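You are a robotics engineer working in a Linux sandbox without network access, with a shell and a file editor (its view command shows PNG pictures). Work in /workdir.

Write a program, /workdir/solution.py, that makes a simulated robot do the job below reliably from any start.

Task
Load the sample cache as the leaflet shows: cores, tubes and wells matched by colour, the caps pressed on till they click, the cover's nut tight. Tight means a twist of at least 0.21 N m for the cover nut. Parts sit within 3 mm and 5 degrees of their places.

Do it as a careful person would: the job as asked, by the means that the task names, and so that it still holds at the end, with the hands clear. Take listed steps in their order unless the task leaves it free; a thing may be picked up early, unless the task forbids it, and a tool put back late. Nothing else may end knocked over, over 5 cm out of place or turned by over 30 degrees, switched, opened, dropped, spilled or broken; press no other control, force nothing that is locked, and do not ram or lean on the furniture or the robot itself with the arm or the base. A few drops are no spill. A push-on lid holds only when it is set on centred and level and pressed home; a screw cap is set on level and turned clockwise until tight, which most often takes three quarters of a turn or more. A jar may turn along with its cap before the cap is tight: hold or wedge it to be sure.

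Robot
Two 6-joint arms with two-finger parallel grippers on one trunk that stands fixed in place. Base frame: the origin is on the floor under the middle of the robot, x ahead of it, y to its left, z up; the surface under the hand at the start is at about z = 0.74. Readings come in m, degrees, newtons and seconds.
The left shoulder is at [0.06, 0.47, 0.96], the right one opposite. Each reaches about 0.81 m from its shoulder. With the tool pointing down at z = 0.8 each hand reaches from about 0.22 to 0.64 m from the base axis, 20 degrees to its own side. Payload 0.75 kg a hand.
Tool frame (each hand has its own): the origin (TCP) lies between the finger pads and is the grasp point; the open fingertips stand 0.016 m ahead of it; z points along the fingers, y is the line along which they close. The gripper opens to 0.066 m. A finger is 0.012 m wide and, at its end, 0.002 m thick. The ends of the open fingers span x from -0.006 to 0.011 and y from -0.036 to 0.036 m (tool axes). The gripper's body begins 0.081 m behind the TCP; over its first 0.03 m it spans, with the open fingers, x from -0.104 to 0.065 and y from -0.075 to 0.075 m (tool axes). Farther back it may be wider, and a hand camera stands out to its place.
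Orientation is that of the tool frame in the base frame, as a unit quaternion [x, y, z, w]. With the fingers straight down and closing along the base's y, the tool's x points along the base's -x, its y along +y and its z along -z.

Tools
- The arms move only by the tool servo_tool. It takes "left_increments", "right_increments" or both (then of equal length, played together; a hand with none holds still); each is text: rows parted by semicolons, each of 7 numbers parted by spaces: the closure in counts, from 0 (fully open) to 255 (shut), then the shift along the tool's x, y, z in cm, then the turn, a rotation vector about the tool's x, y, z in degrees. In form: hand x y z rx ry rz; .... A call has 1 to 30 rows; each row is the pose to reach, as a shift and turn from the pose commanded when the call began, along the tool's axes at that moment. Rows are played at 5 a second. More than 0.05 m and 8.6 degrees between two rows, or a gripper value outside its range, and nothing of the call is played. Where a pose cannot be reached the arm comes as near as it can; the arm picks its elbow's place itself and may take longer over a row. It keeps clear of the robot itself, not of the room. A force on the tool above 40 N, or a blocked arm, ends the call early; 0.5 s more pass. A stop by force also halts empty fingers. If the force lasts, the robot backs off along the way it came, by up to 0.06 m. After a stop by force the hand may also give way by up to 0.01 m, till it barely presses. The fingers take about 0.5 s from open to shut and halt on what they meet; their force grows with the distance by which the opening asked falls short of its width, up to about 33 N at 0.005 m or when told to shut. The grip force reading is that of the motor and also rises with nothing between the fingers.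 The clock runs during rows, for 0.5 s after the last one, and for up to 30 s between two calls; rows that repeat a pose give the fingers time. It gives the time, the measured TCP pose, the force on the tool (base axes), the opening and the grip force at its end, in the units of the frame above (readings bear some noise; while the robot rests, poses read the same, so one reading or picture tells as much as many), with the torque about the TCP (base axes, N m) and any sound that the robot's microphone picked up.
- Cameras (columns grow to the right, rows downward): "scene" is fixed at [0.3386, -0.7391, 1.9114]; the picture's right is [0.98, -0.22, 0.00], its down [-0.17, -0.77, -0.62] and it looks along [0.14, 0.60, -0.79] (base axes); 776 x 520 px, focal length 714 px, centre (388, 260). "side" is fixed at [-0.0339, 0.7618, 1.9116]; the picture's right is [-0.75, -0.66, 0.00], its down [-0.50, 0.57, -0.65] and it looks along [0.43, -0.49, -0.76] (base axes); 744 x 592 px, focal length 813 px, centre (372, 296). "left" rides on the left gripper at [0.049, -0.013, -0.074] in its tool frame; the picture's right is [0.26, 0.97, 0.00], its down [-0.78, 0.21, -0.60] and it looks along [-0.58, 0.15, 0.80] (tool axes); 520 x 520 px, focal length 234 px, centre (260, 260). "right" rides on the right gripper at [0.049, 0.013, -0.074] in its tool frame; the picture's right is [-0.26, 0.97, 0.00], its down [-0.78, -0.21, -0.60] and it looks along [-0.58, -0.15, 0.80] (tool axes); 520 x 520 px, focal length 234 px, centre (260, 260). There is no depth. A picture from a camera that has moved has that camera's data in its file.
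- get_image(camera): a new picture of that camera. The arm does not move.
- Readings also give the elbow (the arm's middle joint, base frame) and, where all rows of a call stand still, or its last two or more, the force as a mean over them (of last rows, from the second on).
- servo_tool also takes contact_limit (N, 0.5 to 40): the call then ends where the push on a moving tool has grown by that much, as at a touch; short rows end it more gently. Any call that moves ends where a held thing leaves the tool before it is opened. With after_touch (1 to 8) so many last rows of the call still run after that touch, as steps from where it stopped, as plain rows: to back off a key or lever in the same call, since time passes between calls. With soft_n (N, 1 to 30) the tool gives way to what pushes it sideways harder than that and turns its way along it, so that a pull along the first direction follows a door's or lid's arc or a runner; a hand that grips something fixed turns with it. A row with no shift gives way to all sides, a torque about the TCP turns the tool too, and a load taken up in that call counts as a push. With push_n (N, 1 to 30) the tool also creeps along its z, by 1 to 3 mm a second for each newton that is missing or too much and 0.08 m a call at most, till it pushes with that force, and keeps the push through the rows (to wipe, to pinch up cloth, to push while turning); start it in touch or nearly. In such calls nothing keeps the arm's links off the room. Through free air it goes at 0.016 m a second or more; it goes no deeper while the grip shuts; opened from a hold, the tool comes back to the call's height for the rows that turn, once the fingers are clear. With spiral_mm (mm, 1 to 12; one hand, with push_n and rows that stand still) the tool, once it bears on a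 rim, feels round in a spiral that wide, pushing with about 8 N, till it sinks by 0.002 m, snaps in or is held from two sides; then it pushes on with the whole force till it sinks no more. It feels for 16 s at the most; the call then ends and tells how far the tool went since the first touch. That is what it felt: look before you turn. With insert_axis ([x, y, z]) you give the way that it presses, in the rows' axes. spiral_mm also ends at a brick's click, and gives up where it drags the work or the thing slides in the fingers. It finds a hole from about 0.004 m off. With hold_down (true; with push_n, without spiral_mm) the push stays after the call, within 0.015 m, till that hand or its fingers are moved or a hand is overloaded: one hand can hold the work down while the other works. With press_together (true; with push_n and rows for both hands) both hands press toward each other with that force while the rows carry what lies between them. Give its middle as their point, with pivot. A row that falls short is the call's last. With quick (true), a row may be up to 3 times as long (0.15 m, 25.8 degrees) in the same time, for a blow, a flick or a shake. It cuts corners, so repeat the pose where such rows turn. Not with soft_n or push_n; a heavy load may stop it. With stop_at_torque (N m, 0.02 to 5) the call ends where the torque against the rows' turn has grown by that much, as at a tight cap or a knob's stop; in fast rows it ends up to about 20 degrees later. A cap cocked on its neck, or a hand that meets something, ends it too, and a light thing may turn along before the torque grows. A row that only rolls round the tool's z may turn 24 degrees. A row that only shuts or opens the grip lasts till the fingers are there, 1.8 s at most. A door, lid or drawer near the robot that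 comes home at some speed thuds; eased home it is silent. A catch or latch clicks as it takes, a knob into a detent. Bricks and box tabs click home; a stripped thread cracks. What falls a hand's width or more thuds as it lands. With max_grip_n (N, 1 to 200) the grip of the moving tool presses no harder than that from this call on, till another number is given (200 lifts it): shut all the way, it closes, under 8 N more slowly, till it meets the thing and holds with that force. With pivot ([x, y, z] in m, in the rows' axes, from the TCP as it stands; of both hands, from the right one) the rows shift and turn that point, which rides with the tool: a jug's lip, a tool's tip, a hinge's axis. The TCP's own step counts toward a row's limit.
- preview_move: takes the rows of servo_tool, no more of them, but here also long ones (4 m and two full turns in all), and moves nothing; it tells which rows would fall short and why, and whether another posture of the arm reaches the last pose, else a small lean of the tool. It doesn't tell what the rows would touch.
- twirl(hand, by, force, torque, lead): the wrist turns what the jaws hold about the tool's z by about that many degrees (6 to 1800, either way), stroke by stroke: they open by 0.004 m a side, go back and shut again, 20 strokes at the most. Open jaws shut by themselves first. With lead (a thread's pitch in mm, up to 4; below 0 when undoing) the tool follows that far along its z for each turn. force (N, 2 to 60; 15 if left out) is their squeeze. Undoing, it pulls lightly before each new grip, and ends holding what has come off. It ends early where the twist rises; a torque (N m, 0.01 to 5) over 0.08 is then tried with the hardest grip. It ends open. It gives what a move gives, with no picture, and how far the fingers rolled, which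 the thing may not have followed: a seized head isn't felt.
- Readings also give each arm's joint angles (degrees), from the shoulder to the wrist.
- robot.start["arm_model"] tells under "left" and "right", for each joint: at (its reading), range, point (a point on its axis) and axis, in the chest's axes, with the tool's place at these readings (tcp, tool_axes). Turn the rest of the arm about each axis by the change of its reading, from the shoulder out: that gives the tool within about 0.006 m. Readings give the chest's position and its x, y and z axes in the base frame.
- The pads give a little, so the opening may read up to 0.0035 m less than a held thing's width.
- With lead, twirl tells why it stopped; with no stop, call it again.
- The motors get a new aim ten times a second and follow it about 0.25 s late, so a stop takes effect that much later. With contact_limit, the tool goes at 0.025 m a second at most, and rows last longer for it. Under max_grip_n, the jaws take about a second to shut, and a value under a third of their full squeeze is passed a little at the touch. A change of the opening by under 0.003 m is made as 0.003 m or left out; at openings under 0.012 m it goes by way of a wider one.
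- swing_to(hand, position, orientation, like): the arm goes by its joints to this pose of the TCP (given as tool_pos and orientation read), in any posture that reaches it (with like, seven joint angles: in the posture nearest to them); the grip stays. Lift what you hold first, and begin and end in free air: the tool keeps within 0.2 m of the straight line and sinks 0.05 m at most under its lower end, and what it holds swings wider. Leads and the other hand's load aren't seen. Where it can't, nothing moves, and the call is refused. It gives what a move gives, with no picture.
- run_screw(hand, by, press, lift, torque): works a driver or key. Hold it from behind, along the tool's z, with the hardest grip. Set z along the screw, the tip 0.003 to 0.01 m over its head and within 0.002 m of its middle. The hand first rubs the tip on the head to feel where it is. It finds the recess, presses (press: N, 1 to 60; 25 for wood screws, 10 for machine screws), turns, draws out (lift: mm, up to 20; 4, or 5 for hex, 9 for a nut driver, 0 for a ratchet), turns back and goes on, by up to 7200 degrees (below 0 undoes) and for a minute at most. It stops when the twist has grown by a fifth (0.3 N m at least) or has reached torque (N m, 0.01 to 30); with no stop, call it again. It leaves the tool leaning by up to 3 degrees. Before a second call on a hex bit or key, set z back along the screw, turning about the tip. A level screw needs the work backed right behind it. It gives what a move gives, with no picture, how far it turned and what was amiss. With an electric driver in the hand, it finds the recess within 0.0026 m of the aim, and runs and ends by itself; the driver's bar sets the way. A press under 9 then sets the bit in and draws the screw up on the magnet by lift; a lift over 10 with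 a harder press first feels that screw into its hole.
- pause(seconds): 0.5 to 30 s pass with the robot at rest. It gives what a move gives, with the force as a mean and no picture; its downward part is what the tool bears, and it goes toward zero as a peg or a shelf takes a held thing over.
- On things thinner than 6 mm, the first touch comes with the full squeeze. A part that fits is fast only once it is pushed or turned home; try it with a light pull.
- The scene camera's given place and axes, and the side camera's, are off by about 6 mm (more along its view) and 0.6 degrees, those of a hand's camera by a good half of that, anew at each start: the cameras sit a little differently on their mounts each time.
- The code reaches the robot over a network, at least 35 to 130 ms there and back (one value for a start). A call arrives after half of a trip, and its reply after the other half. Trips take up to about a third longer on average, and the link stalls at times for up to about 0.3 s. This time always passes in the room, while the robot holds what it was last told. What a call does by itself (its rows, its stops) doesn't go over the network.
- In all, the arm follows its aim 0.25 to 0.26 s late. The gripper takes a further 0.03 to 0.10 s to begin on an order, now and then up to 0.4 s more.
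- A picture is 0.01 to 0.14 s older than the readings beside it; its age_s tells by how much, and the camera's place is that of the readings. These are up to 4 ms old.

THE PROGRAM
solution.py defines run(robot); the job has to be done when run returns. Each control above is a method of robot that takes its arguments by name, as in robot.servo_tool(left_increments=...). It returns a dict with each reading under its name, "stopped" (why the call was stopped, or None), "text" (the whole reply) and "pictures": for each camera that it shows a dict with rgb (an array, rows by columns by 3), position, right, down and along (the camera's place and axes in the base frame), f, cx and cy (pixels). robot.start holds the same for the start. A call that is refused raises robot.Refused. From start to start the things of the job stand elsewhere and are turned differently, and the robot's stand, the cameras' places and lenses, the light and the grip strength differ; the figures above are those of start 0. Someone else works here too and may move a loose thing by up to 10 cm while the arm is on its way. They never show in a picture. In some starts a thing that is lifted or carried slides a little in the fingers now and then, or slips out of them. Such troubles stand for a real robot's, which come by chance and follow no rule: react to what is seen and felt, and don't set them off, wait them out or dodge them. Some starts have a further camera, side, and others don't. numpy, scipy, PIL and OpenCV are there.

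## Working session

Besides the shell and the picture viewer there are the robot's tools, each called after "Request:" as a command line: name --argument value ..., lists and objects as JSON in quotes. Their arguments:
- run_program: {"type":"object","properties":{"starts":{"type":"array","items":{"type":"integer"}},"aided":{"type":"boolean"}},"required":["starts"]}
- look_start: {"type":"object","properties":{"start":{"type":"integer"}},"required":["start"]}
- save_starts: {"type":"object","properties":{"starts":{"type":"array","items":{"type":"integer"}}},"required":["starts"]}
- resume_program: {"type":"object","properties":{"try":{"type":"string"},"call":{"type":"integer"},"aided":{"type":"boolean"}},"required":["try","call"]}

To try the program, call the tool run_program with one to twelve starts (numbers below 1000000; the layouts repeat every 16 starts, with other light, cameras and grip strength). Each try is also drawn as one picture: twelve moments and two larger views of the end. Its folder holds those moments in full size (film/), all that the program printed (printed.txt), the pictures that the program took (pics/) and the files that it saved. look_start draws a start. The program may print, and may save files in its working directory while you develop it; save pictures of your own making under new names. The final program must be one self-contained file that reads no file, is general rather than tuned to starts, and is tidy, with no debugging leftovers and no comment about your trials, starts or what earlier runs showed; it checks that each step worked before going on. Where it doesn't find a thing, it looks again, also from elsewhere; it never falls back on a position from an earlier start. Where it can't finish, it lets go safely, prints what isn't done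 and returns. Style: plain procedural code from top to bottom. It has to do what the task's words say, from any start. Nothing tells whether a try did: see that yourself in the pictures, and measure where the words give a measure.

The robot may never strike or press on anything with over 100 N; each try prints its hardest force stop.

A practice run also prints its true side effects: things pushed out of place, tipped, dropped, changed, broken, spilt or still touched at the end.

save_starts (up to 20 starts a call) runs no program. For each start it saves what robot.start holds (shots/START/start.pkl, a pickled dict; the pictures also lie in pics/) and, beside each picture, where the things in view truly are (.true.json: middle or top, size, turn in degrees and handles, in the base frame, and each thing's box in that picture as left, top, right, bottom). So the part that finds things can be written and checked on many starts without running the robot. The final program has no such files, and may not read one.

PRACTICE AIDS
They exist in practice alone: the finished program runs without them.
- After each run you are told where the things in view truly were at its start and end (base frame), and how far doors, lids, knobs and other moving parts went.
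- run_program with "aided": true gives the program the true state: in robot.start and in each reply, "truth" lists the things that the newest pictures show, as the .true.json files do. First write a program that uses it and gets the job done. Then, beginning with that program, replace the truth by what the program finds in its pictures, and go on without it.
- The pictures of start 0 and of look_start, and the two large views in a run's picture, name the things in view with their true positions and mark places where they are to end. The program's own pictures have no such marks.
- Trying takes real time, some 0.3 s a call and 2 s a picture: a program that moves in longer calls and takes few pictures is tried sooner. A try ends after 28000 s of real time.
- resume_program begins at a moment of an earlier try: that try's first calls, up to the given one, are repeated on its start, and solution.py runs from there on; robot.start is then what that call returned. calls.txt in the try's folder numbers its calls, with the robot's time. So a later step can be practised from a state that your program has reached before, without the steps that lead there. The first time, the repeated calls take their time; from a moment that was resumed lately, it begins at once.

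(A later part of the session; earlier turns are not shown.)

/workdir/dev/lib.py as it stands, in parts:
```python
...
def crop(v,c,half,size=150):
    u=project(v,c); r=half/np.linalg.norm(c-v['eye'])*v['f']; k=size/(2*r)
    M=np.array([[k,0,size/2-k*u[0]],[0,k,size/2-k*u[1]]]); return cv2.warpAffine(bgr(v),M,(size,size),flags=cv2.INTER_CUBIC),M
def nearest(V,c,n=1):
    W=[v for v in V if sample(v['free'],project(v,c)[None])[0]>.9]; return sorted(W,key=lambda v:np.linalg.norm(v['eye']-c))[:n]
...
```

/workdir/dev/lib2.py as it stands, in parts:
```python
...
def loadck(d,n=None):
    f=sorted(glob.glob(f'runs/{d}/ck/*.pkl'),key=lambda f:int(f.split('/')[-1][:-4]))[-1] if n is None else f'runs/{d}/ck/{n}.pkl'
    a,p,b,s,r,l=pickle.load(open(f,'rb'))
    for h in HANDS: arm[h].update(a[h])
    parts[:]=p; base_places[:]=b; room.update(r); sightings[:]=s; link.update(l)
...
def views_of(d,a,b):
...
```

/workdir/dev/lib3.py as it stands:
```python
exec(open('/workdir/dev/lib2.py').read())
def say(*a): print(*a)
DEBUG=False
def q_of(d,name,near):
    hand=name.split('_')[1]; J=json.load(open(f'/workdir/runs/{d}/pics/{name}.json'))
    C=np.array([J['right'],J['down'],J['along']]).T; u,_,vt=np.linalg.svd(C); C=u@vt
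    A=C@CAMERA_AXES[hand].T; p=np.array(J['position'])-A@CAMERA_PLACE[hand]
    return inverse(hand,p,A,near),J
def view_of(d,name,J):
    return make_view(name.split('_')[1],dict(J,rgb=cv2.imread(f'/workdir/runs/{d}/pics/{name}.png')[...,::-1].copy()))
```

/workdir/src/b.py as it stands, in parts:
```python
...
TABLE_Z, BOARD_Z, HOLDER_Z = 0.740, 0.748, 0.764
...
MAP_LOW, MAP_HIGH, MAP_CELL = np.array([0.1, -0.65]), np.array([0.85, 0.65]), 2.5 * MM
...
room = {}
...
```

View /workdir/v/a.png

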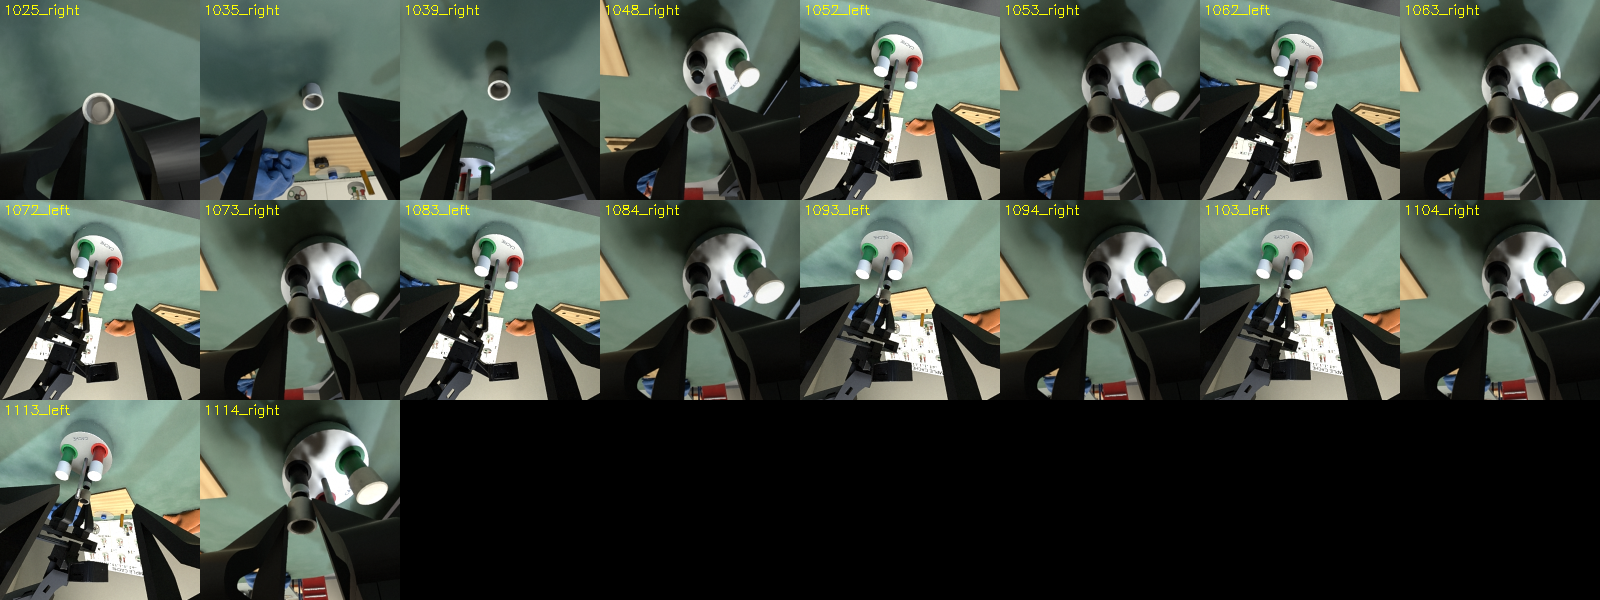

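```bash
cd /workdir && cat > dev/t47.py <<'E'
exec(open('/workdir/dev/lib3.py').read())
rows=[]
for d,c in (('017_start815',(0.682,0.229,0.75)),('017_start816',(0.682,0.301,0.75)),('017_start817',(0.615,0.276,0.763))):
    loadck(d); V=views_of(d,0,9999)[-22:]; c=np.array(c); W=nearest(V,c,4); row=[crop(v,c,0.09,320)[0] for v in W]
    F=room['floor']; i,j=np.rint((c[:2]-MAP_LOW)/MAP_CELL).astype(int); m=np.clip((F[i-36:i+36,j-36:j+36]-TABLE_Z)/0.05*255,0,255).astype(np.uint8)
    row.append(cv2.resize(cv2.applyColorMap(m[:,::1],cv2.COLORMAP_JET),(320,320),interpolation=cv2.INTER_NEAREST)); rows.append(np.hstack(row))
    print([l[:150] for l in open(f'runs/{d}/out.txt') if l.startswith('stock')][-2:])
cv2.imwrite('v/a.png',np.vstack(rows))
E
export OMP_NUM_THREADS=1 OPENBLAS_NUM_THREADS=1; python3 dev/t47.py
```

```text
['stock rtube:base gtube:base btube:1.68/2.3 rcore:1.67/1.5 gcore:1.63/1.9 bcore:1.65/1.9 cap:1.79/0.3 cap:1.77/1.0 cap:1.65/1.7 spacer:1.41/0.4 cover:1', 'stock rtube:base gtube:base btube:1.68/2.2 rcore:1.71/1.6 gcore:1.63/1.9 bcore:1.65/1.9 cap:1.76/1.3 cap:1.74/1.1 cap:1.65/2.0 spacer:1.41/0.3 cover:1']
['stock rtube:1.62/1.2 gtube:base btube:1.62/2.1 rcore:1.58/1.8 gcore:1.63/2.2 bcore:1.63/2.2 cap:1.72/1.4 cap:1.72/1.1 cap:1.65/1.8 spacer:1.68/1.3 cov', 'stock rtube:1.62/2.0 gtube:base btube:1.57/2.4 rcore:1.57/2.2 gcore:1.66/2.4 bcore:1.63/2.4 cap:1.73/1.2 cap:1.66/1.4 cap:1.64/2.2 spacer:1.70/1.3 cov']
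['stock rtube:base gtube:base btube:None rcore:1.62/1.0 gcore:1.57/0.5 bcore:1.65/1.8 cap:1.81/0.8 cap:1.78/1.1 cap:1.70/0.7 spacer:1.70/1.5 cover:1.68/', 'stock rtube:base gtube:base btube:None rcore:1.63/1.0 gcore:1.57/1.2 bcore:1.68/1.8 cap:1.79/0.8 cap:1.75/1.3 cap:1.73/0.7 spacer:1.75/0.4 cover:1.68/']
```

View /workdir/v/a.png

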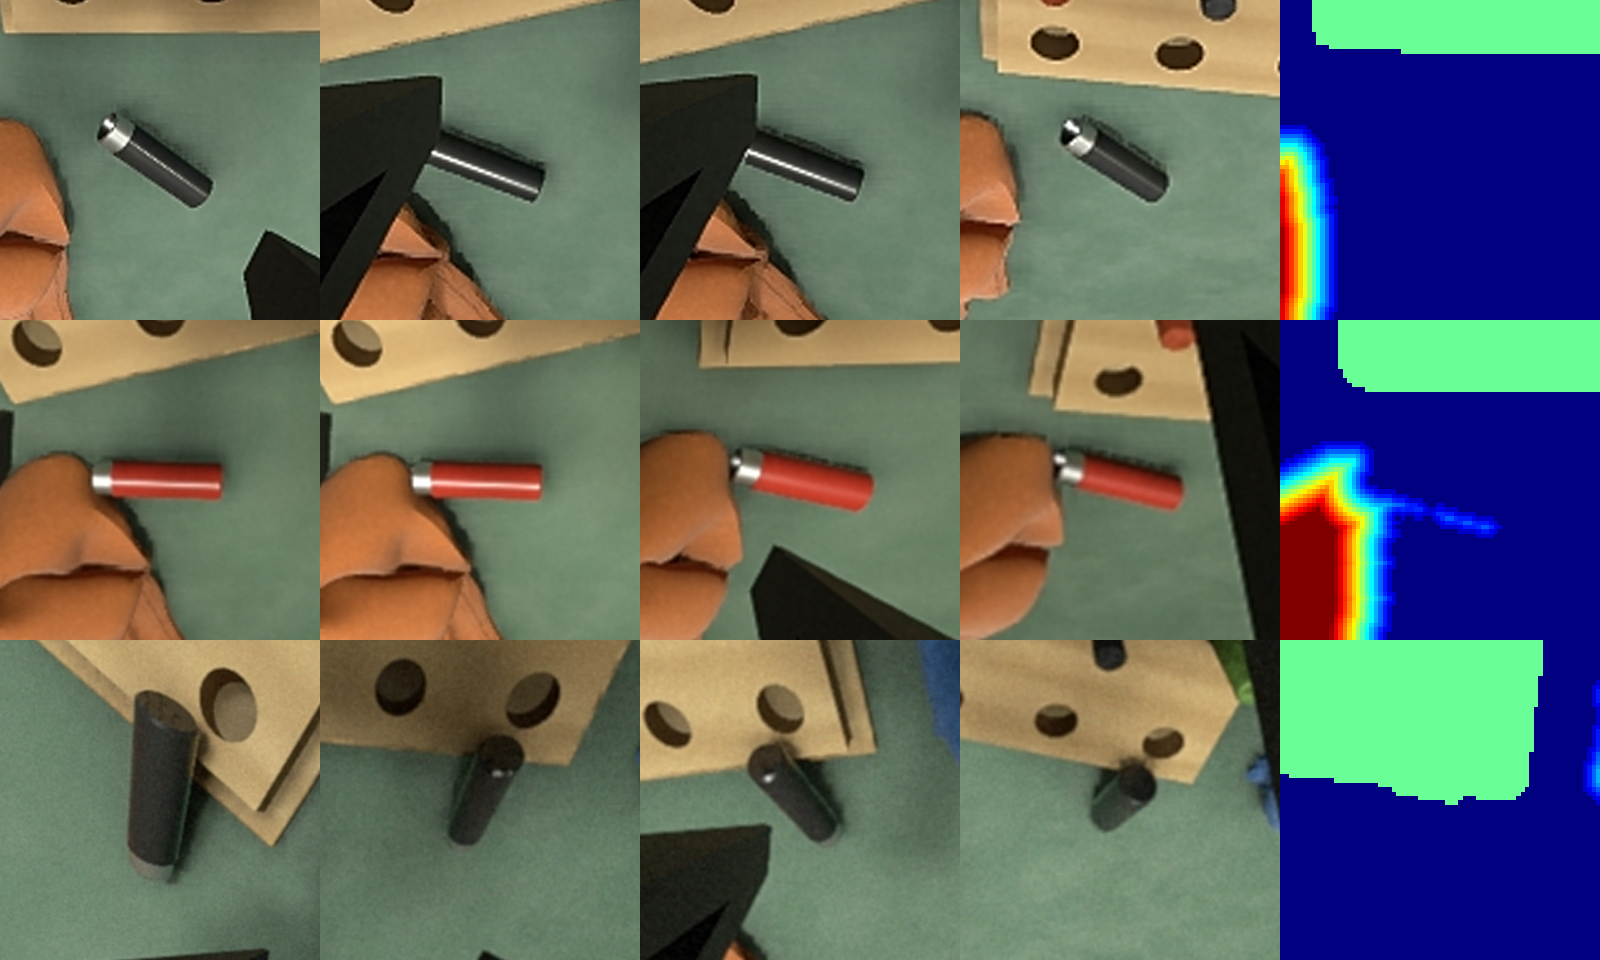

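```bash
cd /workdir; ls; ls dev src runs | head -200; wc -l src/*.py; cat build.sh; cat final.py
```

```text
__pycache__
build.sh
dev
final.py
pics
runs
shots
solution.py
src
start0
v
dev:
all25.sh
all30.sh
an1.py
an2.py
an3.py
an4.py
an5.py
an6.py
an7.py
cal.pkl
cal18.pkl
cal2.pkl
cal3.pkl
dbg.py
dur.py
extra.py
final_015.py
fit0.py
kin.py
lg.py
lib.py
lib2.py
lib3.py
m1.py
m2.py
m3.py
m4.py
m5.py
mkheld.py
mot0.py
moves.py
plot.py
poses.pkl
resume.txt
seq.py
sheet.py
sight.pkl
src_014
sum.sh
t1.pkl
t1.py
t10.py
t11.py
t12.py
t13.py
t14.py
t15.py
t16.py
t2.py
t20.py
t21.py
t22.py
t23.py
t24.py
t25.py
t26.py
t27.py
t28.py
t29.py
t3.py
t30.py
t31.py
t32.py
t33.py
t34.py
t35.py
t36.py
t37.py
t4.py
t40.py
t41.py
t42.py
t43.py
t44.py
t45.py
t46.py
t47.py
t5.py
t6.py
t7.py
t8.py
t9.py
truthparts.py
unused.py
util.py

runs:
002_start0
003_start0
003_start14
003_start3
005_start1
005_start14
005_start4
006_start14
006_start4
007_start0
007_start14
007_start4
008_start0
008_start2
008_start5
008_start8
009_start17
009_start19
009_start22
009_start23
009_start25
009_start26
009_start27
009_start28
009_start29
009_start31
010_start23
010_start4
011_start23
011_start4
012_start23
013_start0
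013_start1
013_start2
013_start4
014_start10
014_start11
014_start12
014_start13
014_start14
014_start15
014_start3
014_start5
014_start6
014_start7
014_start8
014_start9
015_start4160
015_start4161
015_start4162
015_start4163
015_start4164
015_start4165
015_start4166
015_start4167
015_start4168
015_start4169
015_start4170
015_start4171
016_start4162
016_start4168
016_start4170
017_start812
017_start813
017_start814
017_start815
017_start816
017_start817
017_start818
017_start819

src:
a.py
b.py
c.py
d.py
e.py
f.py
g.py
h.py
i.py
  234 src/a.py
  162 src/b.py
  183 src/c.py
   92 src/d.py
  188 src/e.py
  294 src/f.py
  139 src/g.py
  341 src/h.py
  138 src/i.py
 1771 total
#!/bin/bash
# usage: build.sh main.py  (development build)
cd /workdir; cat src/[a-y].py dev/dbg.py dev/$1 > solution.py; python3 -m py_compile solution.py && wc -l solution.py
import re,glob
out=[]
for f in sorted(glob.glob('/workdir/src/[a-y].py')):
    for l in open(f).read().split('\n'):
        if re.search(r"\bsay\(|\bDEBUG\b|'dbg'|link\['false'\]|checkpoint\(",l): continue
        out.append(l)
s='\n'.join(out)
s=re.sub(r'\n{2,}(# -{20,})',r'\n\n\n\1',s); s=re.sub(r'\n{4,}','\n\n\n',s); s=re.sub(r'([^\n])\n\n?(def )',r'\1\n\n\n\2',s)
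open('/workdir/solution.py','w').write(s.strip()+'\n')
```

```bash
cd /workdir; cat src/f.py
```

```text
# ---------------------------------------------------------------- finding the parts

# With the table's colour set to TABLE_RGB, a mark is a few ranges of log red to green, log blue to green and log light.
TABLE_RGB = np.array([108, 130, 112])
MARKS = {"table": [((-0.38, -0.07), (-0.33, 0.03), (3.6, 5.6))],
         "wood": [((0.08, 0.42), (-0.9, -0.22), (3.9, 9))],
         "pale": [((-0.09, 0.12), (-0.26, 0.14), (4.4, 9))],
         "black": [((-0.1, 0.12), (-0.22, 0.14), (0, 4.7)), ((-0.15, 0.45), (-0.7, 0.14), (0, 4.05)),
                   ((-0.35, 0), (-0.38, 0.14), (0, 3.6))],
         "green": [((-1.3, -0.1), (-1.1, -0.4), (3.2, 9))],
         "red": [((0.62, 2), (-1, -0.1), (3.2, 4.65))],
         "brass": [((-0.1, 0.6), (-3, -0.9), (3.2, 9))],
         "blue": [((-0.9, -0.25), (0.3, 1), (3.8, 9))],
         "hollow": [((-9, 9), (-9, 9), (0, 4.05))]}

# The coloured stretch of each kind: radius, bottom, top.
PAINTED = {kind: np.array(row) * MM for kind, row in {
    "tube": (9.6, 0, 59.3), "core": (5.8, 0, 58), "cap": (12, 0, 23.8),
    "spacer": (7.9, 0, 61.3), "cover": (12.5, 4, 16.3), "nut": (15.5, 4, 16)}.items()}

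# Test points on a cylinder's picture: shares of its half length, of its radius sideways and lengthways, and of a margin likewise.
ON_FLANK = [(a, b, -np.sqrt(1 - b * b), 0, 0) for a in (-0.85, -0.42, 0, 0.42, 0.85) for b in (-0.62, 0, 0.62)]
ON_END = [(1, 0.68 * np.cos(angle), 0.68 * np.sin(angle), 0, 0) for angle in np.arange(0, 360, 60) * DEG]
BESIDE = ([(a, s, 0, s, 0) for a in (-0.8, -0.27, 0.27, 0.8) for s in (-1, 1)]
          + [(s, b, 0.9 * s, 0, s) for s in (-1, 1) for b in (-0.4, 0.4)])


def balance(views):
    """Set each camera's colour balance by the table."""
    points = np.insert(plan_grid((0.25, -0.3), (0.68, 0.3), 5 * MM), 2, TABLE_Z, -1)
    for hand in HANDS:
        seen = np.vstack([sample(view["rgb"], project(view, points))[sample(view["free"], project(view, points)) > 0.99]
                          for view in views if view["hand"] == hand])
        arm[hand]["gain"] = TABLE_RGB / np.median(seen[(seen[:, 1] > 1.05 * seen[:, 0]) & (seen[:, 1] > seen[:, 2])], 0)


def marked(view, mark, pixels):
    """How well these pixels have the colour of this mark, from 0 to 1."""
    if mark not in view:
        smooth = cv2.GaussianBlur(view["rgb"].astype(np.float32), (0, 0), 0.6)
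        r, g, b = np.moveaxis(np.log(smooth * arm[view["hand"]]["gain"] + 8), -1, 0)
        tones, softness = (r - g, b - g, (r + g + b) / 3), (0.07, 0.12, 0.35)
        inside = [[np.minimum(tone - low, high - tone) / soft for tone, (low, high), soft in zip(tones, ranges, softness)]
                  for ranges in MARKS[mark]]
        view[mark] = (np.clip(0.5 + np.min(inside, 1).max(0), 0, 1) * view["free"] * 255).astype(np.uint8)
    return sample(view[mark], pixels) / 255


def mark_of(part):
    return part["colour"] or {"cap": "pale", "spacer": "brass", "cover": "blue", "nut": "black"}[part["kind"]]


def map_ground(views):
    """Note where bare table and where wood shows; of the two wooden things, the narrow one is the higher."""
    grid = plan_grid(MAP_LOW, MAP_HIGH, MAP_CELL)
    table, wood, seen = np.zeros((3,) + grid.shape[:2])
    for view in views:
        table += marked(view, "table", project(view, np.insert(grid, 2, TABLE_Z, -1))) > 0.7
        pixels = project(view, np.insert(grid, 2, BOARD_Z, -1))
        wood += marked(view, "wood", pixels)
        seen += sample(view["free"], pixels)
    table = table >= np.where(seen > 3.5, 2, 1)
    labels, count = ndimage.label(ndimage.binary_opening((wood > 0.45 * seen) & ~table, iterations=2))
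    ground = np.where(table, TABLE_Z, np.nan)
    for label in range(1, count + 1):
        cells = np.argwhere(labels == label)[:, ::-1].astype(np.int32)
        if len(cells) * MAP_CELL ** 2 > 0.009:
            area = cv2.fillConvexPoly(np.zeros(table.shape, np.uint8), cv2.convexHull(cells), 1)
            ground[(area > 0) & ~table] = HOLDER_Z if min(cv2.minAreaRect(cells)[1]) * MAP_CELL < 0.165 else BOARD_Z
    room["unknown"] = np.isnan(ground)
    room["ground"] = ground[tuple(ndimage.distance_transform_edt(room["unknown"], return_indices=True)[1])]
    room["floor"] = room["ground"]


def map_heaps():
    """What is neither ground nor a known thing is taken for a heap that rises from its edge."""
    grid = plan_grid(MAP_LOW, MAP_HIGH, MAP_CELL)
    for body, p, axes in bodies():
        for z in (0.005, 0.015, 0.025):
            room["unknown"] &= distance_to(np.insert(grid, 2, TABLE_Z + z, -1), body, p, axes) > 4 * MM
    depth = ndimage.distance_transform_edt(ndimage.binary_opening(np.pad(room["unknown"], 9, "edge"), iterations=2))[9:-9, 9:-9]
    room["floor"] = np.maximum(ndimage.maximum_filter(room["ground"], 3), TABLE_Z + np.minimum(1.5 * depth * MAP_CELL, 0.09))
    room["floor"][grid[..., 0] < PLATFORM_X] = PLATFORM_Z


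def mask_known(views, skip=None):
    """Give each view a mask of the pixels that no known thing explains."""
    for view in views:
        view["open"] = view["free"].copy()
        for body, p, axes in bodies(skip):
            for piece in body[1:] if body is BODIES["cover"] else body:
                corners = p + body_points([piece + [0, 0, 1.5 * MM, 0, 1.5 * MM]]) @ axes.T
                if ((corners - view["eye"]) @ view["axes"][:, 2]).min() > 0.02:
                    cv2.fillConvexPoly(view["open"], cv2.convexHull(np.rint(project(view, corners)).astype(np.int32)), 0)


def blobs(views, marks, low, high):
    """For each mark, the places between two corners where the views agree on a small patch of it."""
    cell = 4 * MM
    grid = np.stack(np.meshgrid(*[np.arange(a, b, cell) for a, b in zip(low, high)], indexing="ij"), -1)
    totals, seen = np.zeros((len(marks),) + grid.shape[:3], np.float32), 1
    for view in views:
        pixels = project(view, grid).astype(np.float32)
        shown = sample(view["open"], pixels)
        seen = seen + shown
        for total, mark in zip(totals, marks):
            total += marked(view, mark, pixels) * shown
    found = {}
    for total, mark in zip(totals, marks):
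        share = total / seen
        patch = ndimage.gaussian_filter(share, 0.8) - ndimage.uniform_filter(share, (15, 15, 1))
        peaks = (patch == ndimage.maximum_filter(patch, (7, 7, 15))) & (patch > 0.15)
        found[mark] = grid[peaks][np.argsort(-patch[peaks])][:6]
    return found


def likeness(views, part, middles, directions):
    """For many poses at once: how much more the part's colour shows inside its outline than outside."""
    radius, bottom, top = PAINTED[part["kind"]]
    a, b, c, d, e = np.array(ON_FLANK + ON_END + BESIDE).T[:, None, :, None]
    total, seen = 0, 0.25
    for view in views:
        sight = unit(view["eye"] - middles)
        slant = (sight * directions).sum(1, keepdims=True)
        toward, slant = directions * np.copysign(1, slant), np.abs(slant)
        side = unit(np.cross(toward, sight) + 1e-9)
        spine = middles[:, None] + a * (top - bottom) / 2 * toward[:, None]
        pixels = project(view, spine + (b * radius + d * 3 * MM) * side[:, None]
                         + (c * radius * slant[:, None] + e * 3 * MM) * np.cross(sight, side)[:, None])
        shown = sample(view["open"], pixels) * ~sunk(spine, view["eye"])
        values = marked(view, mark_of(part), pixels) * shown
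        values, shown = (np.array([piece.mean(1) for piece in np.split(x, [len(ON_FLANK), -len(BESIDE)], 1)]) for x in (values, shown))
        flank, end = 2 * (top - bottom) * np.sqrt(1.001 - slant[:, 0] ** 2), np.pi * radius * slant[:, 0]
        inside, share = ((flank * x[0] + end * x[1] * (part["kind"] != "tube")) / (flank + end) for x in (values, shown))
        weight = share * shown[2] * (0.25 / np.linalg.norm(view["eye"] - middles, axis=1)) ** 2
        total, seen = total + weight * (inside / (share + 0.05) - values[2] / (shown[2] + 0.05)), seen + weight
    return total / seen


def nearest_views(views, p, count):
    showing = [view for view in views if sample(view["free"], project(view, p)[None])[0] > 0.9]
    return sorted(showing, key=lambda view: np.linalg.norm(view["eye"] - p))[:count]


def best_likeness(views, part, place):
    """The resting pose near a place that looks most like the part, standing if in doubt: likeness, middle and direction."""
    chance = np.random.default_rng(0)
    radius, bottom, top = PAINTED[part["kind"]]
    views, found = nearest_views(views, place, 7), [(0, place, UP)]
    for tilt in (0, 1) if views else ():
        middles, directions = place[None], UP[None]
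        for shift, swerve in ((0.008, 5), (0.005, 0.25), (0.003, 0.12), (0.0015, 0.06)):
            picks = chance.integers(len(middles), size=400 if tilt else 120)
            directions = unit(directions[picks] + tilt * swerve * chance.normal(size=(len(picks), 3)))
            middles = middles[picks] + shift * (chance.normal(size=(len(picks), 3)) + chance.normal(size=(len(picks), 1)) * directions)
            under = np.abs(directions[:, 2]) * (top + bottom) / 2 + radius * np.hypot(*directions[:, :2].T)
            rest = floor_at(middles) + 2 * MM if tilt else np.minimum(floor_at(middles, "ground"), BOARD_Z)
            middles[:, 2] = np.clip(middles[:, 2], TABLE_Z + under, rest + under)
            scores = likeness(views, part, middles, directions)
            best = np.argsort(-scores)[:12]
            middles, directions = middles[best], directions[best]
        found.append((scores[best[0]] - 0.06 * tilt, middles[0], directions[0]))
    return max(found, key=lambda entry: entry[0])


def right_way_round(views, part, p, axes):
    """From -1 to 1: whether a tube's pale neck, or a cap's dark mouth, is at the end where this pose has it."""
    if part["kind"] not in ("tube", "cap"):
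        return 0
    total, seen = np.zeros(2), np.full(2, 0.2)
    for view in views:
        sight = unit(view["eye"] - p) @ axes
        if part["kind"] == "tube":
            front = [9 * MM * about_z(angle * DEG) @ unit(sight * [1, 1, 0]) for angle in (-35, -12, 12, 35)]
            ends = np.array([[z * MM * UP + out for z in zs for out in front] for zs in ((63, 67), (3, 7))])
            mark, level, weights = "pale", 0, np.full(2, min(np.hypot(*sight[:2]), 0.7) ** 2)
        else:
            ends = np.array([[z * UP + 4 * MM * spin[:, 0] for spin in SPINS[::6]] for z in (0, LENGTH["cap"])])
            mark, level, weights = "hollow", 0.5, np.clip(np.array([-1, 1]) * sight[2] - 0.2, 0, 0.5)
        points = p + ends @ axes.T
        pixels = project(view, points)
        weights *= (sample(view["free"], pixels) * ~sunk(points, view["eye"])).min(1)
        total, seen = total + weights * (marked(view, mark, pixels).mean(1) - level), seen + weights
    return (total / seen) @ [1, -1]


def fit_shape(views, part, p, axes, spread, reaches):
    """Fit a part's outline where the other things do not hide it; the cover's disc is clear."""
    blocks = [(body[1:] if body is BODIES["cover"] else body, place, turned) for body, place, turned in bodies(part)]
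    fit = fit_edges(views, SHAPES[part["kind"]], p, axes, spread, reaches, blocks)
    fit["score"] = fit["support"] * fit["count"] / (fit["count"] + 10) + 0.3 * right_way_round(views, part, fit["p"], fit["axes"])
    return fit


def fit_loose(views, part, p, axes, shift, reaches):
    """Fit a part that rests somewhere; a tall one that stands is taken to stand nearly plumb."""
    stands = abs(axes[2, 2]) > np.cos(4 * DEG) and LENGTH[part["kind"]] > 0.02
    tilt = np.eye(3) * (0.7 if stands else 7) * DEG
    spread = np.block([[np.diag([shift, shift, 2 * MM]), np.cross(axes[:, 2] * LENGTH[part["kind"]] / 2, tilt).T], [0 * tilt, tilt]])
    fit = fit_shape(views, part, p, axes, spread, reaches)
    fit["score"] -= 30 * max(TABLE_Z - 2 * MM - (fit["p"] + body_points(BODIES[part["kind"]]) @ fit["axes"].T)[:, 2].min(), 0)
    return fit


def settle(views, part, middle, direction):
    """The best fit of a part whose coloured stretch lies about here and about this way."""
    kind, (radius, bottom, top) = part["kind"], PAINTED[part["kind"]]
    views, direction, half = nearest_views(views, middle, 4), direction * np.copysign(1, direction[2]), (bottom + top) / 2
    ground = floor_at(middle, "ground")
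    if kind == "cap":
        starts = [(np.r_[middle[:2], ground + radius], way) for way in [UP, -UP] + [spin[:, 0] for spin in SPINS[::2]]]
    elif kind in ("cover", "nut"):
        starts = [(middle, way) for way in [UP] + [spin @ about_y(20 * DEG)[:, 2] for spin in SPINS[::6]]]
    elif direction[2] > 0.8:
        levels = [z for z in (TABLE_Z, BOARD_Z, HOLDER_Z) if z <= max(ground, BOARD_Z)]
        starts = [(np.r_[middle[:2], z + half], UP) for z in levels] + [(middle, direction)]
    else:
        ways = (direction, -direction) if kind == "tube" else (direction,)
        starts = [(middle + slide * MM * way, unit(way + pitch * UP))
                  for way in ways for slide, pitch in ((0, 0), (-5, 0), (5, 0), (0, -0.2), (0, 0.2))]
    fits = [fit_loose(views, part, place - way * half, axes_along(way), 3 * MM, (6, 4, 2.5, 1.5, 1.5)) for place, way in starts]
    return max(fits, key=lambda fit: fit["score"] + 0.04 * fit["axes"][2, 2])


def find_parts(views, low=(0.2, -0.48), high=(0.73, 0.56)):
    """Look between two corners for the parts whose place is not known, for the plainest first."""
    for least in (1.4, 1.2, 1.0):
        wanted = [part for part in parts if part["frame"] is None]
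        if not wanted or not views:
            return
        mask_known(views)
        places = blobs(views, sorted({mark_of(part) for part in wanted}), [*low, TABLE_Z + 0.006], [*high, TABLE_Z + 0.08])
        finds = []
        for sort, part in {(part["kind"], part["colour"]): part for part in wanted}.items():
            poses = sorted((best_likeness(views, part, place) for place in places[mark_of(part)]), key=lambda entry: -entry[0])
            for score, middle, direction in poses[:5 if part["kind"] == "cap" else 3]:
                if score > max(least - 1.1, 0.2):
                    fit = settle(views, part, middle, direction)
                    finds.append((score + fit["score"], fit, sort))
                    fit['dbg'] = np.array([least, score, fit['support'], score + fit['score']])
        for score, fit, sort in sorted(finds, key=lambda find: -find[0]):
            part = next((part for part in wanted if part["frame"] is None and (part["kind"], part["colour"]) == sort), None)
            middle = fit["p"] + fit["axes"][:, 2] * LENGTH[sort[0]] / 2
            apart = all(distance_to(middle, *solid) > 3 * MM for solid in bodies())
            if DEBUG and apart: say('     cand', sort, fit['dbg'], middle * 1000, fit['axes'][:, 2], 'free' if part else '')
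            if not part and apart: link['false'] = max(link.get('false', 0), score)
            if part and score > least and apart:
                part['dbg'] = fit['dbg']
                put(part, "room", fit["p"], fit["axes"])


def middle_of(part):
    p, axes = part_pose(part)
    return p + axes[:, 2] * LENGTH[part["kind"]] / 2


def refit_loose(views, part):
    """Measure a loose part anew in close views; tells whether it is still about where it was."""
    mask_known(views, part)
    score, middle, direction = best_likeness(views, part, middle_of(part))
    fit = fit_loose(views, part, part["p"], part["axes"], 4 * MM, (9, 6, 4, 2.5, 1.5, 1.5))
    other = settle(views, part, middle, direction)
    say('  refit', round(score, 2), [(round(float(f["support"]), 2), round(float(f["score"]), 2), (f["p"] - part["p"]) / MM, f["axes"][:, 2]) for f in (fit, other)])
    fit = other if other["score"] > fit["score"] + 0.06 else fit
    if fit["score"] + min(score, 0.4) < 0.8:
        return False
    put(part, "room", fit["p"], fit["axes"])
    return True


def refit_held(views, part):
    """Measure how a part sits between the fingers, where it may have slid or swung; the last view counts most."""
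    tip, tool = pose(part["frame"])
    grip, (p, axes) = tip + tool @ GRIP_POINT, part_pose(part)
    stubby = part["kind"] in ("cap", "nut")
    tilt = tool * np.array([1, 1 if stubby else 4, 1]) * DEG
    spread = np.block([[tool * np.array([2.5, 0.8, 2.5]) * MM, np.cross(tilt.T, p - grip).T], [0 * tilt, tilt]])
    fits = []
    for angle in (0, -6, 6, -12, 12, -20, 20, -30, 30):
        swung = turn(tool[:, 1] * angle * DEG)
        for slide in (0, 5, -5, -10) if abs(angle) in (0, 12) else (0,):
            foot = grip + swung @ (p - grip + slide * MM * axes[:, 2])
            fit = fit_shape(views, part, foot, swung @ axes, spread, (8, 5, 3, 2, 1.5, 1.5))
            slid = abs((fit["p"] - p) @ axes[:, 2]) / MM
            fit["score"] += 0.4 * fit["last_support"] - 0.08 * (angle != 0) - 0.025 * max(slid - 3, 0)
            fits.append(fit)
    fit = max(fits, key=lambda fit: fit["score"])
    say('  held', [f is fit for f in fits].index(True), round(float(fit["support"]), 2), fit["count"], round(float(fit["score"]), 2), round(float(fits[0]["score"]), 2), (fit["p"] - p) @ tool / MM, turn_vector(fit["axes"] @ axes.T) @ tool / DEG)
    found = fit["support"] > 0.45 or (fit["support"] > 0.3 and fit["last_support"] > 0.45)
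    if found:
        put(part, part["frame"], fit["p"], fit["axes"])
    return found
```

```bash
cd /workdir; cat src/h.py
```

```text
# ---------------------------------------------------------------- taking stock


def take_stock(views):
    """Map the table and find all loose parts in these views."""
    for part in parts:
        if part["frame"] == "room":
            part["frame"] = None
    balance([aim_view(view) for view in views])
    map_ground(views)
    find_parts(views)
    map_heaps()
    say('stock', stock_report())


def look_round():
    """Survey the table, and look more closely all over it if something is missing; gives the views."""
    views = survey("right") + survey("left")
    take_stock(views)
    if not base_places or any(part["frame"] is None for part in parts):
        for y in (-0.38, -0.2, -0.04, 0.04, 0.2, 0.38):
            for x in (0.3, 0.47, 0.64):
                p = np.array([x, y, TABLE_Z])
                view = look_from(nearer_hand(p), p, 0.5 * np.sign(y), 0.07, 0.22)
                if view:
                    see_base(view)
                    views.append(view)
        take_stock(views)
    return views


# ---------------------------------------------------------------- where parts go

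# For each kind, in mm over the table: its foot when seated, the mouth that it passes, and how far over the seat it may be let go.
SEATS = {"tube": (8, 32.5, (0, 5, 10, 15)), "core": (30, 78.4, (10, 14, 18, 24)), "cap": (67.3, 78.4, (0,)),
         "spacer": (32, 125, (5, 15, 25, 35)), "cover": (93.3, 125, (0,)), "nut": (118.5, 125, (0,))}


def seat_of(part):
    p, axes = base_pose()
    return p + axes @ WELLS.get(part.get("well"), np.zeros(3)) + SEATS[part["kind"]][0] * MM * UP


def seat_targets(part):
    drops = SEATS[part["kind"]][2]
    return [(0.1 * (drop - drops[0]) * MM, seat_of(part) + drop * MM * UP, np.eye(3)) for drop in drops]


def free_spots(part):
    """For each hand, a place on bare table near it with much room round it."""
    grid = np.insert(plan_grid((0.27, -0.34), (0.44, 0.34), 0.01), 2, TABLE_Z, -1)
    cells = np.rint((grid[..., :2] - MAP_LOW) / MAP_CELL).astype(int)
    gap = (ndimage.distance_transform_edt(room["floor"] < TABLE_Z + 4 * MM) * MAP_CELL)[cells[..., 0], cells[..., 1]]
    for solid in bodies(part):
        gap = np.minimum(gap, distance_to(grid + 0.01 * UP, *solid))
    scores = [np.minimum(gap, 0.1) - 0.2 * np.linalg.norm(grid[..., :2] - [0.36, 0.19 * SIDE[hand]], axis=-1) for hand in HANDS]
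    return [grid.reshape(-1, 3)[score.argmax()] for score in scores]


def stand_targets(part):
    return [(0, spot, np.eye(3)) for spot in free_spots(part)]


def lay_targets(part):
    """Poses on its side, best with the foot pointing away from the nearer shoulder."""
    targets = []
    for spot in free_spots(part):
        for swerve in np.arange(-90, 91, 30) * DEG:
            direction = -about_z(heading_to(nearer_hand(spot), spot) + swerve)[:, 0]
            foot = spot + WIDTH[part["kind"]] / 2 * UP - direction * LENGTH[part["kind"]] / 2
            targets.append((0.8 * MM * abs(swerve), foot, axes_along(direction)))
    return targets


def steepest(part):
    """How far the hand may lean when it seats this part."""
    return 30 if part["kind"] == "cap" else 55


def plan_for(part):
    """A way to pick a part: to its seat if that can be, else to stand it near by, else to lay it down the better way round."""
    plan = plan_move(part, seat_targets(part), range(-steepest(part), steepest(part) + 1, 5))
    plan = plan or plan_move(part, stand_targets(part), range(-55, 56, 5))
    return plan or plan_move(part, lay_targets(part), [lean * sign for lean in range(40, 141, 10) for sign in (1, -1)])


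def goal_for(part):
    """For a held part: whether it can go to its seat, and the joints that bring it there or else onto the table."""
    hand, around = part["frame"], (bodies(part), None)
    if -part["axes"][2, 2] > np.cos((steepest(part) + 4) * DEG):
        q = drop_pose(hand, part["kind"], part, seat_targets(part), around)[1]
        if q is not None:
            return True, q
    q = drop_pose(hand, part["kind"], part, stand_targets(part), around)[1]
    return False, drop_pose(hand, part["kind"], part, lay_targets(part), around)[1] if q is None else q


# ---------------------------------------------------------------- picking and placing


def holds(part):
    """Tells whether the fingers are still on the part; if not, its place is no longer known."""
    hand = part["frame"]
    if -7.5 * MM * (1 if part["kind"] == "nut" else 0.6) < arm[hand]["opening"] - WIDTH[part["kind"]] < 3 * MM:
        return True
    say('  LOST', arm[hand]["opening"])
    part["frame"] = None
    set_fingers(hand, WIDTH[part["kind"]] + 14 * MM)
    rise(hand, 0.05)
    set_fingers(hand, FULL_OPENING)
    return False


def foot_at(part, q):
    p, axes = pose(part["frame"], q)
    return p + axes @ part["p"]


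def close_in(hand, p, axes, step):
    """Go straight to a pose, and make up for what the soft joints fall short of it."""
    for _ in range(3):
        reply = line(hand, p, axes, step)
        say('    off', (pose(hand)[0] - p) / MM)
        if reply["stopped"] or np.linalg.norm((pose(hand)[0] - p) * [1, 1, 0.5]) < 0.9 * MM:
            break
    return not reply["stopped"]


def pick_up(part):
    kind, plan = part["kind"], plan_for(part)
    if plan is None:
        say('  NO PLAN')
        part["frame"] = None
        return
    hand = plan["hand"]
    say('  plan', hand, plan['q'] / DEG, 'lean', round(np.arccos(-plan['grip']['axes'][2, 2]) / DEG), 'score', round(plan['score'] / MM, 1))
    set_fingers(hand, FULL_OPENING)
    views = [look_from(hand, middle_of(part), 0.6 * SIDE[hand], 0.08, 0.12, part)]
    if not travel(hand, lifted(hand, plan["q"], 0.045)):
        return
    if not refit_loose([view for view in views + [look(hand)] if view], part):
        part["frame"] = None
        return
    q = pick_pose(hand, part, plan["grip"], (bodies(part), None), near=plan["q"])[1]
    if q is None or np.linalg.norm(pose(hand, q)[0] - pose(hand, plan["q"])[0]) > 0.012:
        return
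    set_fingers(hand, WIDTH[kind] + 10 * MM)
    line(hand, *pose(hand, lifted(hand, q, 0.025)))
    reached = close_in(hand, *pose(hand, q), 0.008)
    if not reached or np.linalg.norm(pose(hand)[0] - pose(hand, q)[0]) > 5 * MM:
        rise(hand, 0.05)
        return
    set_fingers(hand, 0)
    say('  shut', arm[hand]['opening'])
    put(part, hand, part["p"], part["axes"])
    along = unit(part["axes"][:, 2] * [1, 0, 1])
    middle = (part["p"] + part["axes"][:, 2] * ((GRIP_POINT - part["p"]) @ part["axes"][:, 2])) * [1, 0, 1]
    part.update(p=middle - along * ((GRIP_POINT - part["p"]) @ part["axes"][:, 2]), axes=axes_along(along))
    if holds(part):
        rise(hand, 0.03, 0.008)
        holds(part)


def bring_to(part, foot, direction):
    """The tool pose nearest to the present one that has the part's foot here and its axis this way."""
    now = part_pose(part)[1][:, 2]
    normal = np.cross(now, direction)
    axes = turn(unit(normal + 1e-12) * np.arctan2(np.linalg.norm(normal), now @ direction)) @ pose(part["frame"])[1]
    return foot - axes @ part["p"], axes


def over_seat(part, z):
    """The tool pose that has a held part plumb over its seat, with its foot so high; after misses, a little to each side in turn."""
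    aside = np.clip(part["misses"] - 1, 0, 3) * 0.6 * MM * about_z(part["misses"] * 137 * DEG)[:2, 0]
    return bring_to(part, np.r_[seat_of(part)[:2] + aside, z], UP)


def let_go(part, frame, wider):
    hand = part["frame"]
    place = part_pose(part)
    set_fingers(hand, WIDTH[part["kind"]] + wider)
    put(part, frame, *place)
    rise(hand, 0.04)
    set_fingers(hand, FULL_OPENING)


def put_down(part, q):
    """Set a held part on the table as these joints would."""
    hand = part["frame"]
    foot, direction = foot_at(part, q), pose(hand, q)[1] @ part["axes"][:, 2]
    say('  put down', foot / MM, direction, q / DEG)
    if not travel(hand, lifted(hand, q, 0.03)) or not holds(part):
        return
    refit_held([look(hand)], part)
    if part_pose(part)[1][:, 2] @ direction < np.cos(8 * DEG):
        return
    line(hand, *bring_to(part, foot + 8 * MM * UP, direction), step=0.008)
    line(hand, *bring_to(part, foot - 0.5 * MM * UP, direction), step=0.003)
    if holds(part):
        let_go(part, "room", 14 * MM)


def set_aside(part):
    """Let a held part go just over a free place on the table, however it hangs."""
    hand = part["frame"]
    spot = free_spots(part)[HANDS.index(hand)]
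    axes = tool_axes(heading_to(hand, spot), 0)
    q = solve(hand, spot + (1 * MM - (hand_body(hand) @ axes.T)[:, 2].min()) * UP, axes)
    say('  SET ASIDE', spot)
    if q is not None:
        travel(hand, q)
    let_go(part, "room", 14 * MM)
    part["frame"] = None


def measure_over_base(part):
    """Find the base and the held part in the same two views, the holding hand's first; tells whether both were found."""
    hand, looker = part["frame"], OTHER[part["frame"]]
    foot, closing = part_pose(part)[0], pose(hand)[1][:, 1]
    swerve = np.clip(wrap(2 * (np.arctan2(closing[1], closing[0]) - heading_to(looker, foot))) / 2, -30 * DEG, 30 * DEG)
    side = look_from(looker, foot, swerve, 0.18, 0.11, part)
    views = [view for view in (look(hand), side) if view]
    first = next((view for view in views if see_base(view, True, False)), None)
    say('  base', first and first['hand'], len(views), (base_places[-1] - base_places[-2]) / [MM, MM, DEG])
    if first is None:
        find_base(looker, True)
        return False
    return holds(part) and refit_held([line_up(view) for view in views], part)


def press_cap(part):
    """Push a cap that sits on its tube's neck down till it clicks."""
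    hand = part["frame"]
    for forces in ((8, 15, 20, 24), (12, 20, 25), (15, 22, 27)):
        for force in forces:
            q = solve(hand, *over_seat(part, part_pose(part)[0][2]), arm[hand]["q"])
            reply = play(hand, [press(hand, arm[hand]["q"] if q is None else q, middle_of(part), -force * UP)] * 3, step=0.003)
            say('   press', force, (part_pose(part)[0] - seat_of(part)) / MM, reply[hand + '_wrist_force'])
            if clicked(reply):
                relax(hand)
                return True
        relax(hand)
    return False


def clicked(reply):
    return "snap" in reply["text"] or "click" in reply["text"]


def is_seated(part, hand):
    """Look whether a part that was let go stands at its seat; one that sticks above it counts as loose again."""
    kind = part["kind"]
    for looker, swerve in ((OTHER[hand], None), (hand, 0.7), (hand, -0.7)):
        view = look(looker) if swerve is None else look_from(looker, seat_of(part) + LENGTH[kind] * UP, swerve, 0.14, 0.1, part)
        if view is None:
            continue
        see_base(view, search=False)
        spread = np.r_[np.array([0.7, 0.7, 2]) * MM, [1.5 * DEG] * 3]
        fits = [fit_shape([aim_view(view)], part, seat_of(part) + lift * MM * UP, np.eye(3), spread, (4, 3, 2, 1.5))
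                for lift in range(0, 31, 6)]
        fit = max(fits, key=lambda fit: fit["score"] - 0.08 * (fit is not fits[0]))
        say('  seated?', round(float(fit["support"]), 2), fit["count"], (fit["p"] - seat_of(part)) / MM, [round(float(f["score"]), 2) for f in fits])
        if fit["support"] > 0.5 and fit["count"] > 15 and abs(fit["p"][2] - seat_of(part)[2]) < 3 * MM:
            put(part, "base", seat_of(part), np.eye(3))
            return True
    if fit["support"] > 0.6:
        put(part, "room", fit["p"], fit["axes"])
    else:
        part["frame"] = None
    return False


def set_in(part, q):
    """Bring a held part over its seat, measure there, and lower it in."""
    hand, kind = part["frame"], part["kind"]
    mouth, end = TABLE_Z + SEATS[kind][1] * MM, foot_at(part, q)[2]
    over, was = lifted(hand, q, mouth + 0.012 - end), base_pose()[0]
    if np.linalg.norm((part_pose(part)[0] - seat_of(part))[:2]) > 0.01 or np.abs(arm[hand]["q"] - over).max() > 12 * DEG:
        if not travel(hand, lifted(hand, q, STUD_TOP + 0.012 - end)) or not holds(part):
            return
        if not see_base(look(hand), True):
            say('  NOTE base unseen from above', link['robot'].n)
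            find_base(OTHER[hand], True)
        if np.linalg.norm(base_pose()[0] - was) > 5 * MM:
            return
    if line(hand, *pose(hand, over))["stopped"] or not measure_over_base(part):
        return
    say('  ', tr(part))

    goal = solve(hand, *over_seat(part, end), q)
    if goal is None or np.linalg.norm(pose(hand, goal)[0] - pose(hand, q)[0]) > 8 * MM or np.abs(goal - q).max() > 12 * DEG:
        return
    close_in(hand, *over_seat(part, mouth + 3 * MM), 0.005)
    reply = line(hand, *over_seat(part, mouth - 7 * MM), step=0.004)
    say('   in', (part_pose(part)[0] - np.r_[seat_of(part)[:2], mouth - 7 * MM]) / MM, reply[hand + '_wrist_force'])
    if part_pose(part)[0][2] > mouth - 2.5 * MM:
        say('   BLOCKED')
        part["misses"] += 1
        rise(hand, 0.015, 0.005)
        return
    if kind == "cap":
        if not (clicked(reply) or press_cap(part)):
            rise(hand, 0.025, 0.004)
            return
    elif end < mouth - 8 * MM:
        line(hand, *over_seat(part, end), step=0.008)
        say('   end', (part_pose(part)[0] - np.r_[seat_of(part)[:2], end]) / MM)
    let_go(part, "base", 7 * MM)
    is_seated(part, hand)
    say('  ', tr(part))


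def mount(part):
    """Get a part from wherever it is to its seat, with a new grip where one leads nowhere; tells whether it is there."""
    searches = attempts = 0
    for _ in range(40):
        say('==', part['kind'], part['colour'], part['frame'], 'call', link['robot'].n); checkpoint()
        if part["frame"] == "base":
            return True
        if part["frame"] is None:
            searches += 1
            if searches > 5:
                return False
            look_round()
        elif part["frame"] == "room":
            if np.linalg.norm(base_pose()[0] - HOME) > 0.05 and part["kind"] not in ("cover", "nut"):
                base_at_home()
            attempts = part["misses"] = 0
            pick_up(part)
        elif holds(part):
            attempts += 1
            to_seat, q = goal_for(part)
            if q is None or attempts > 7:
                set_aside(part)
            elif to_seat:
                set_in(part, q)
            else:
                put_down(part, q)
    return part["frame"] == "base"
```

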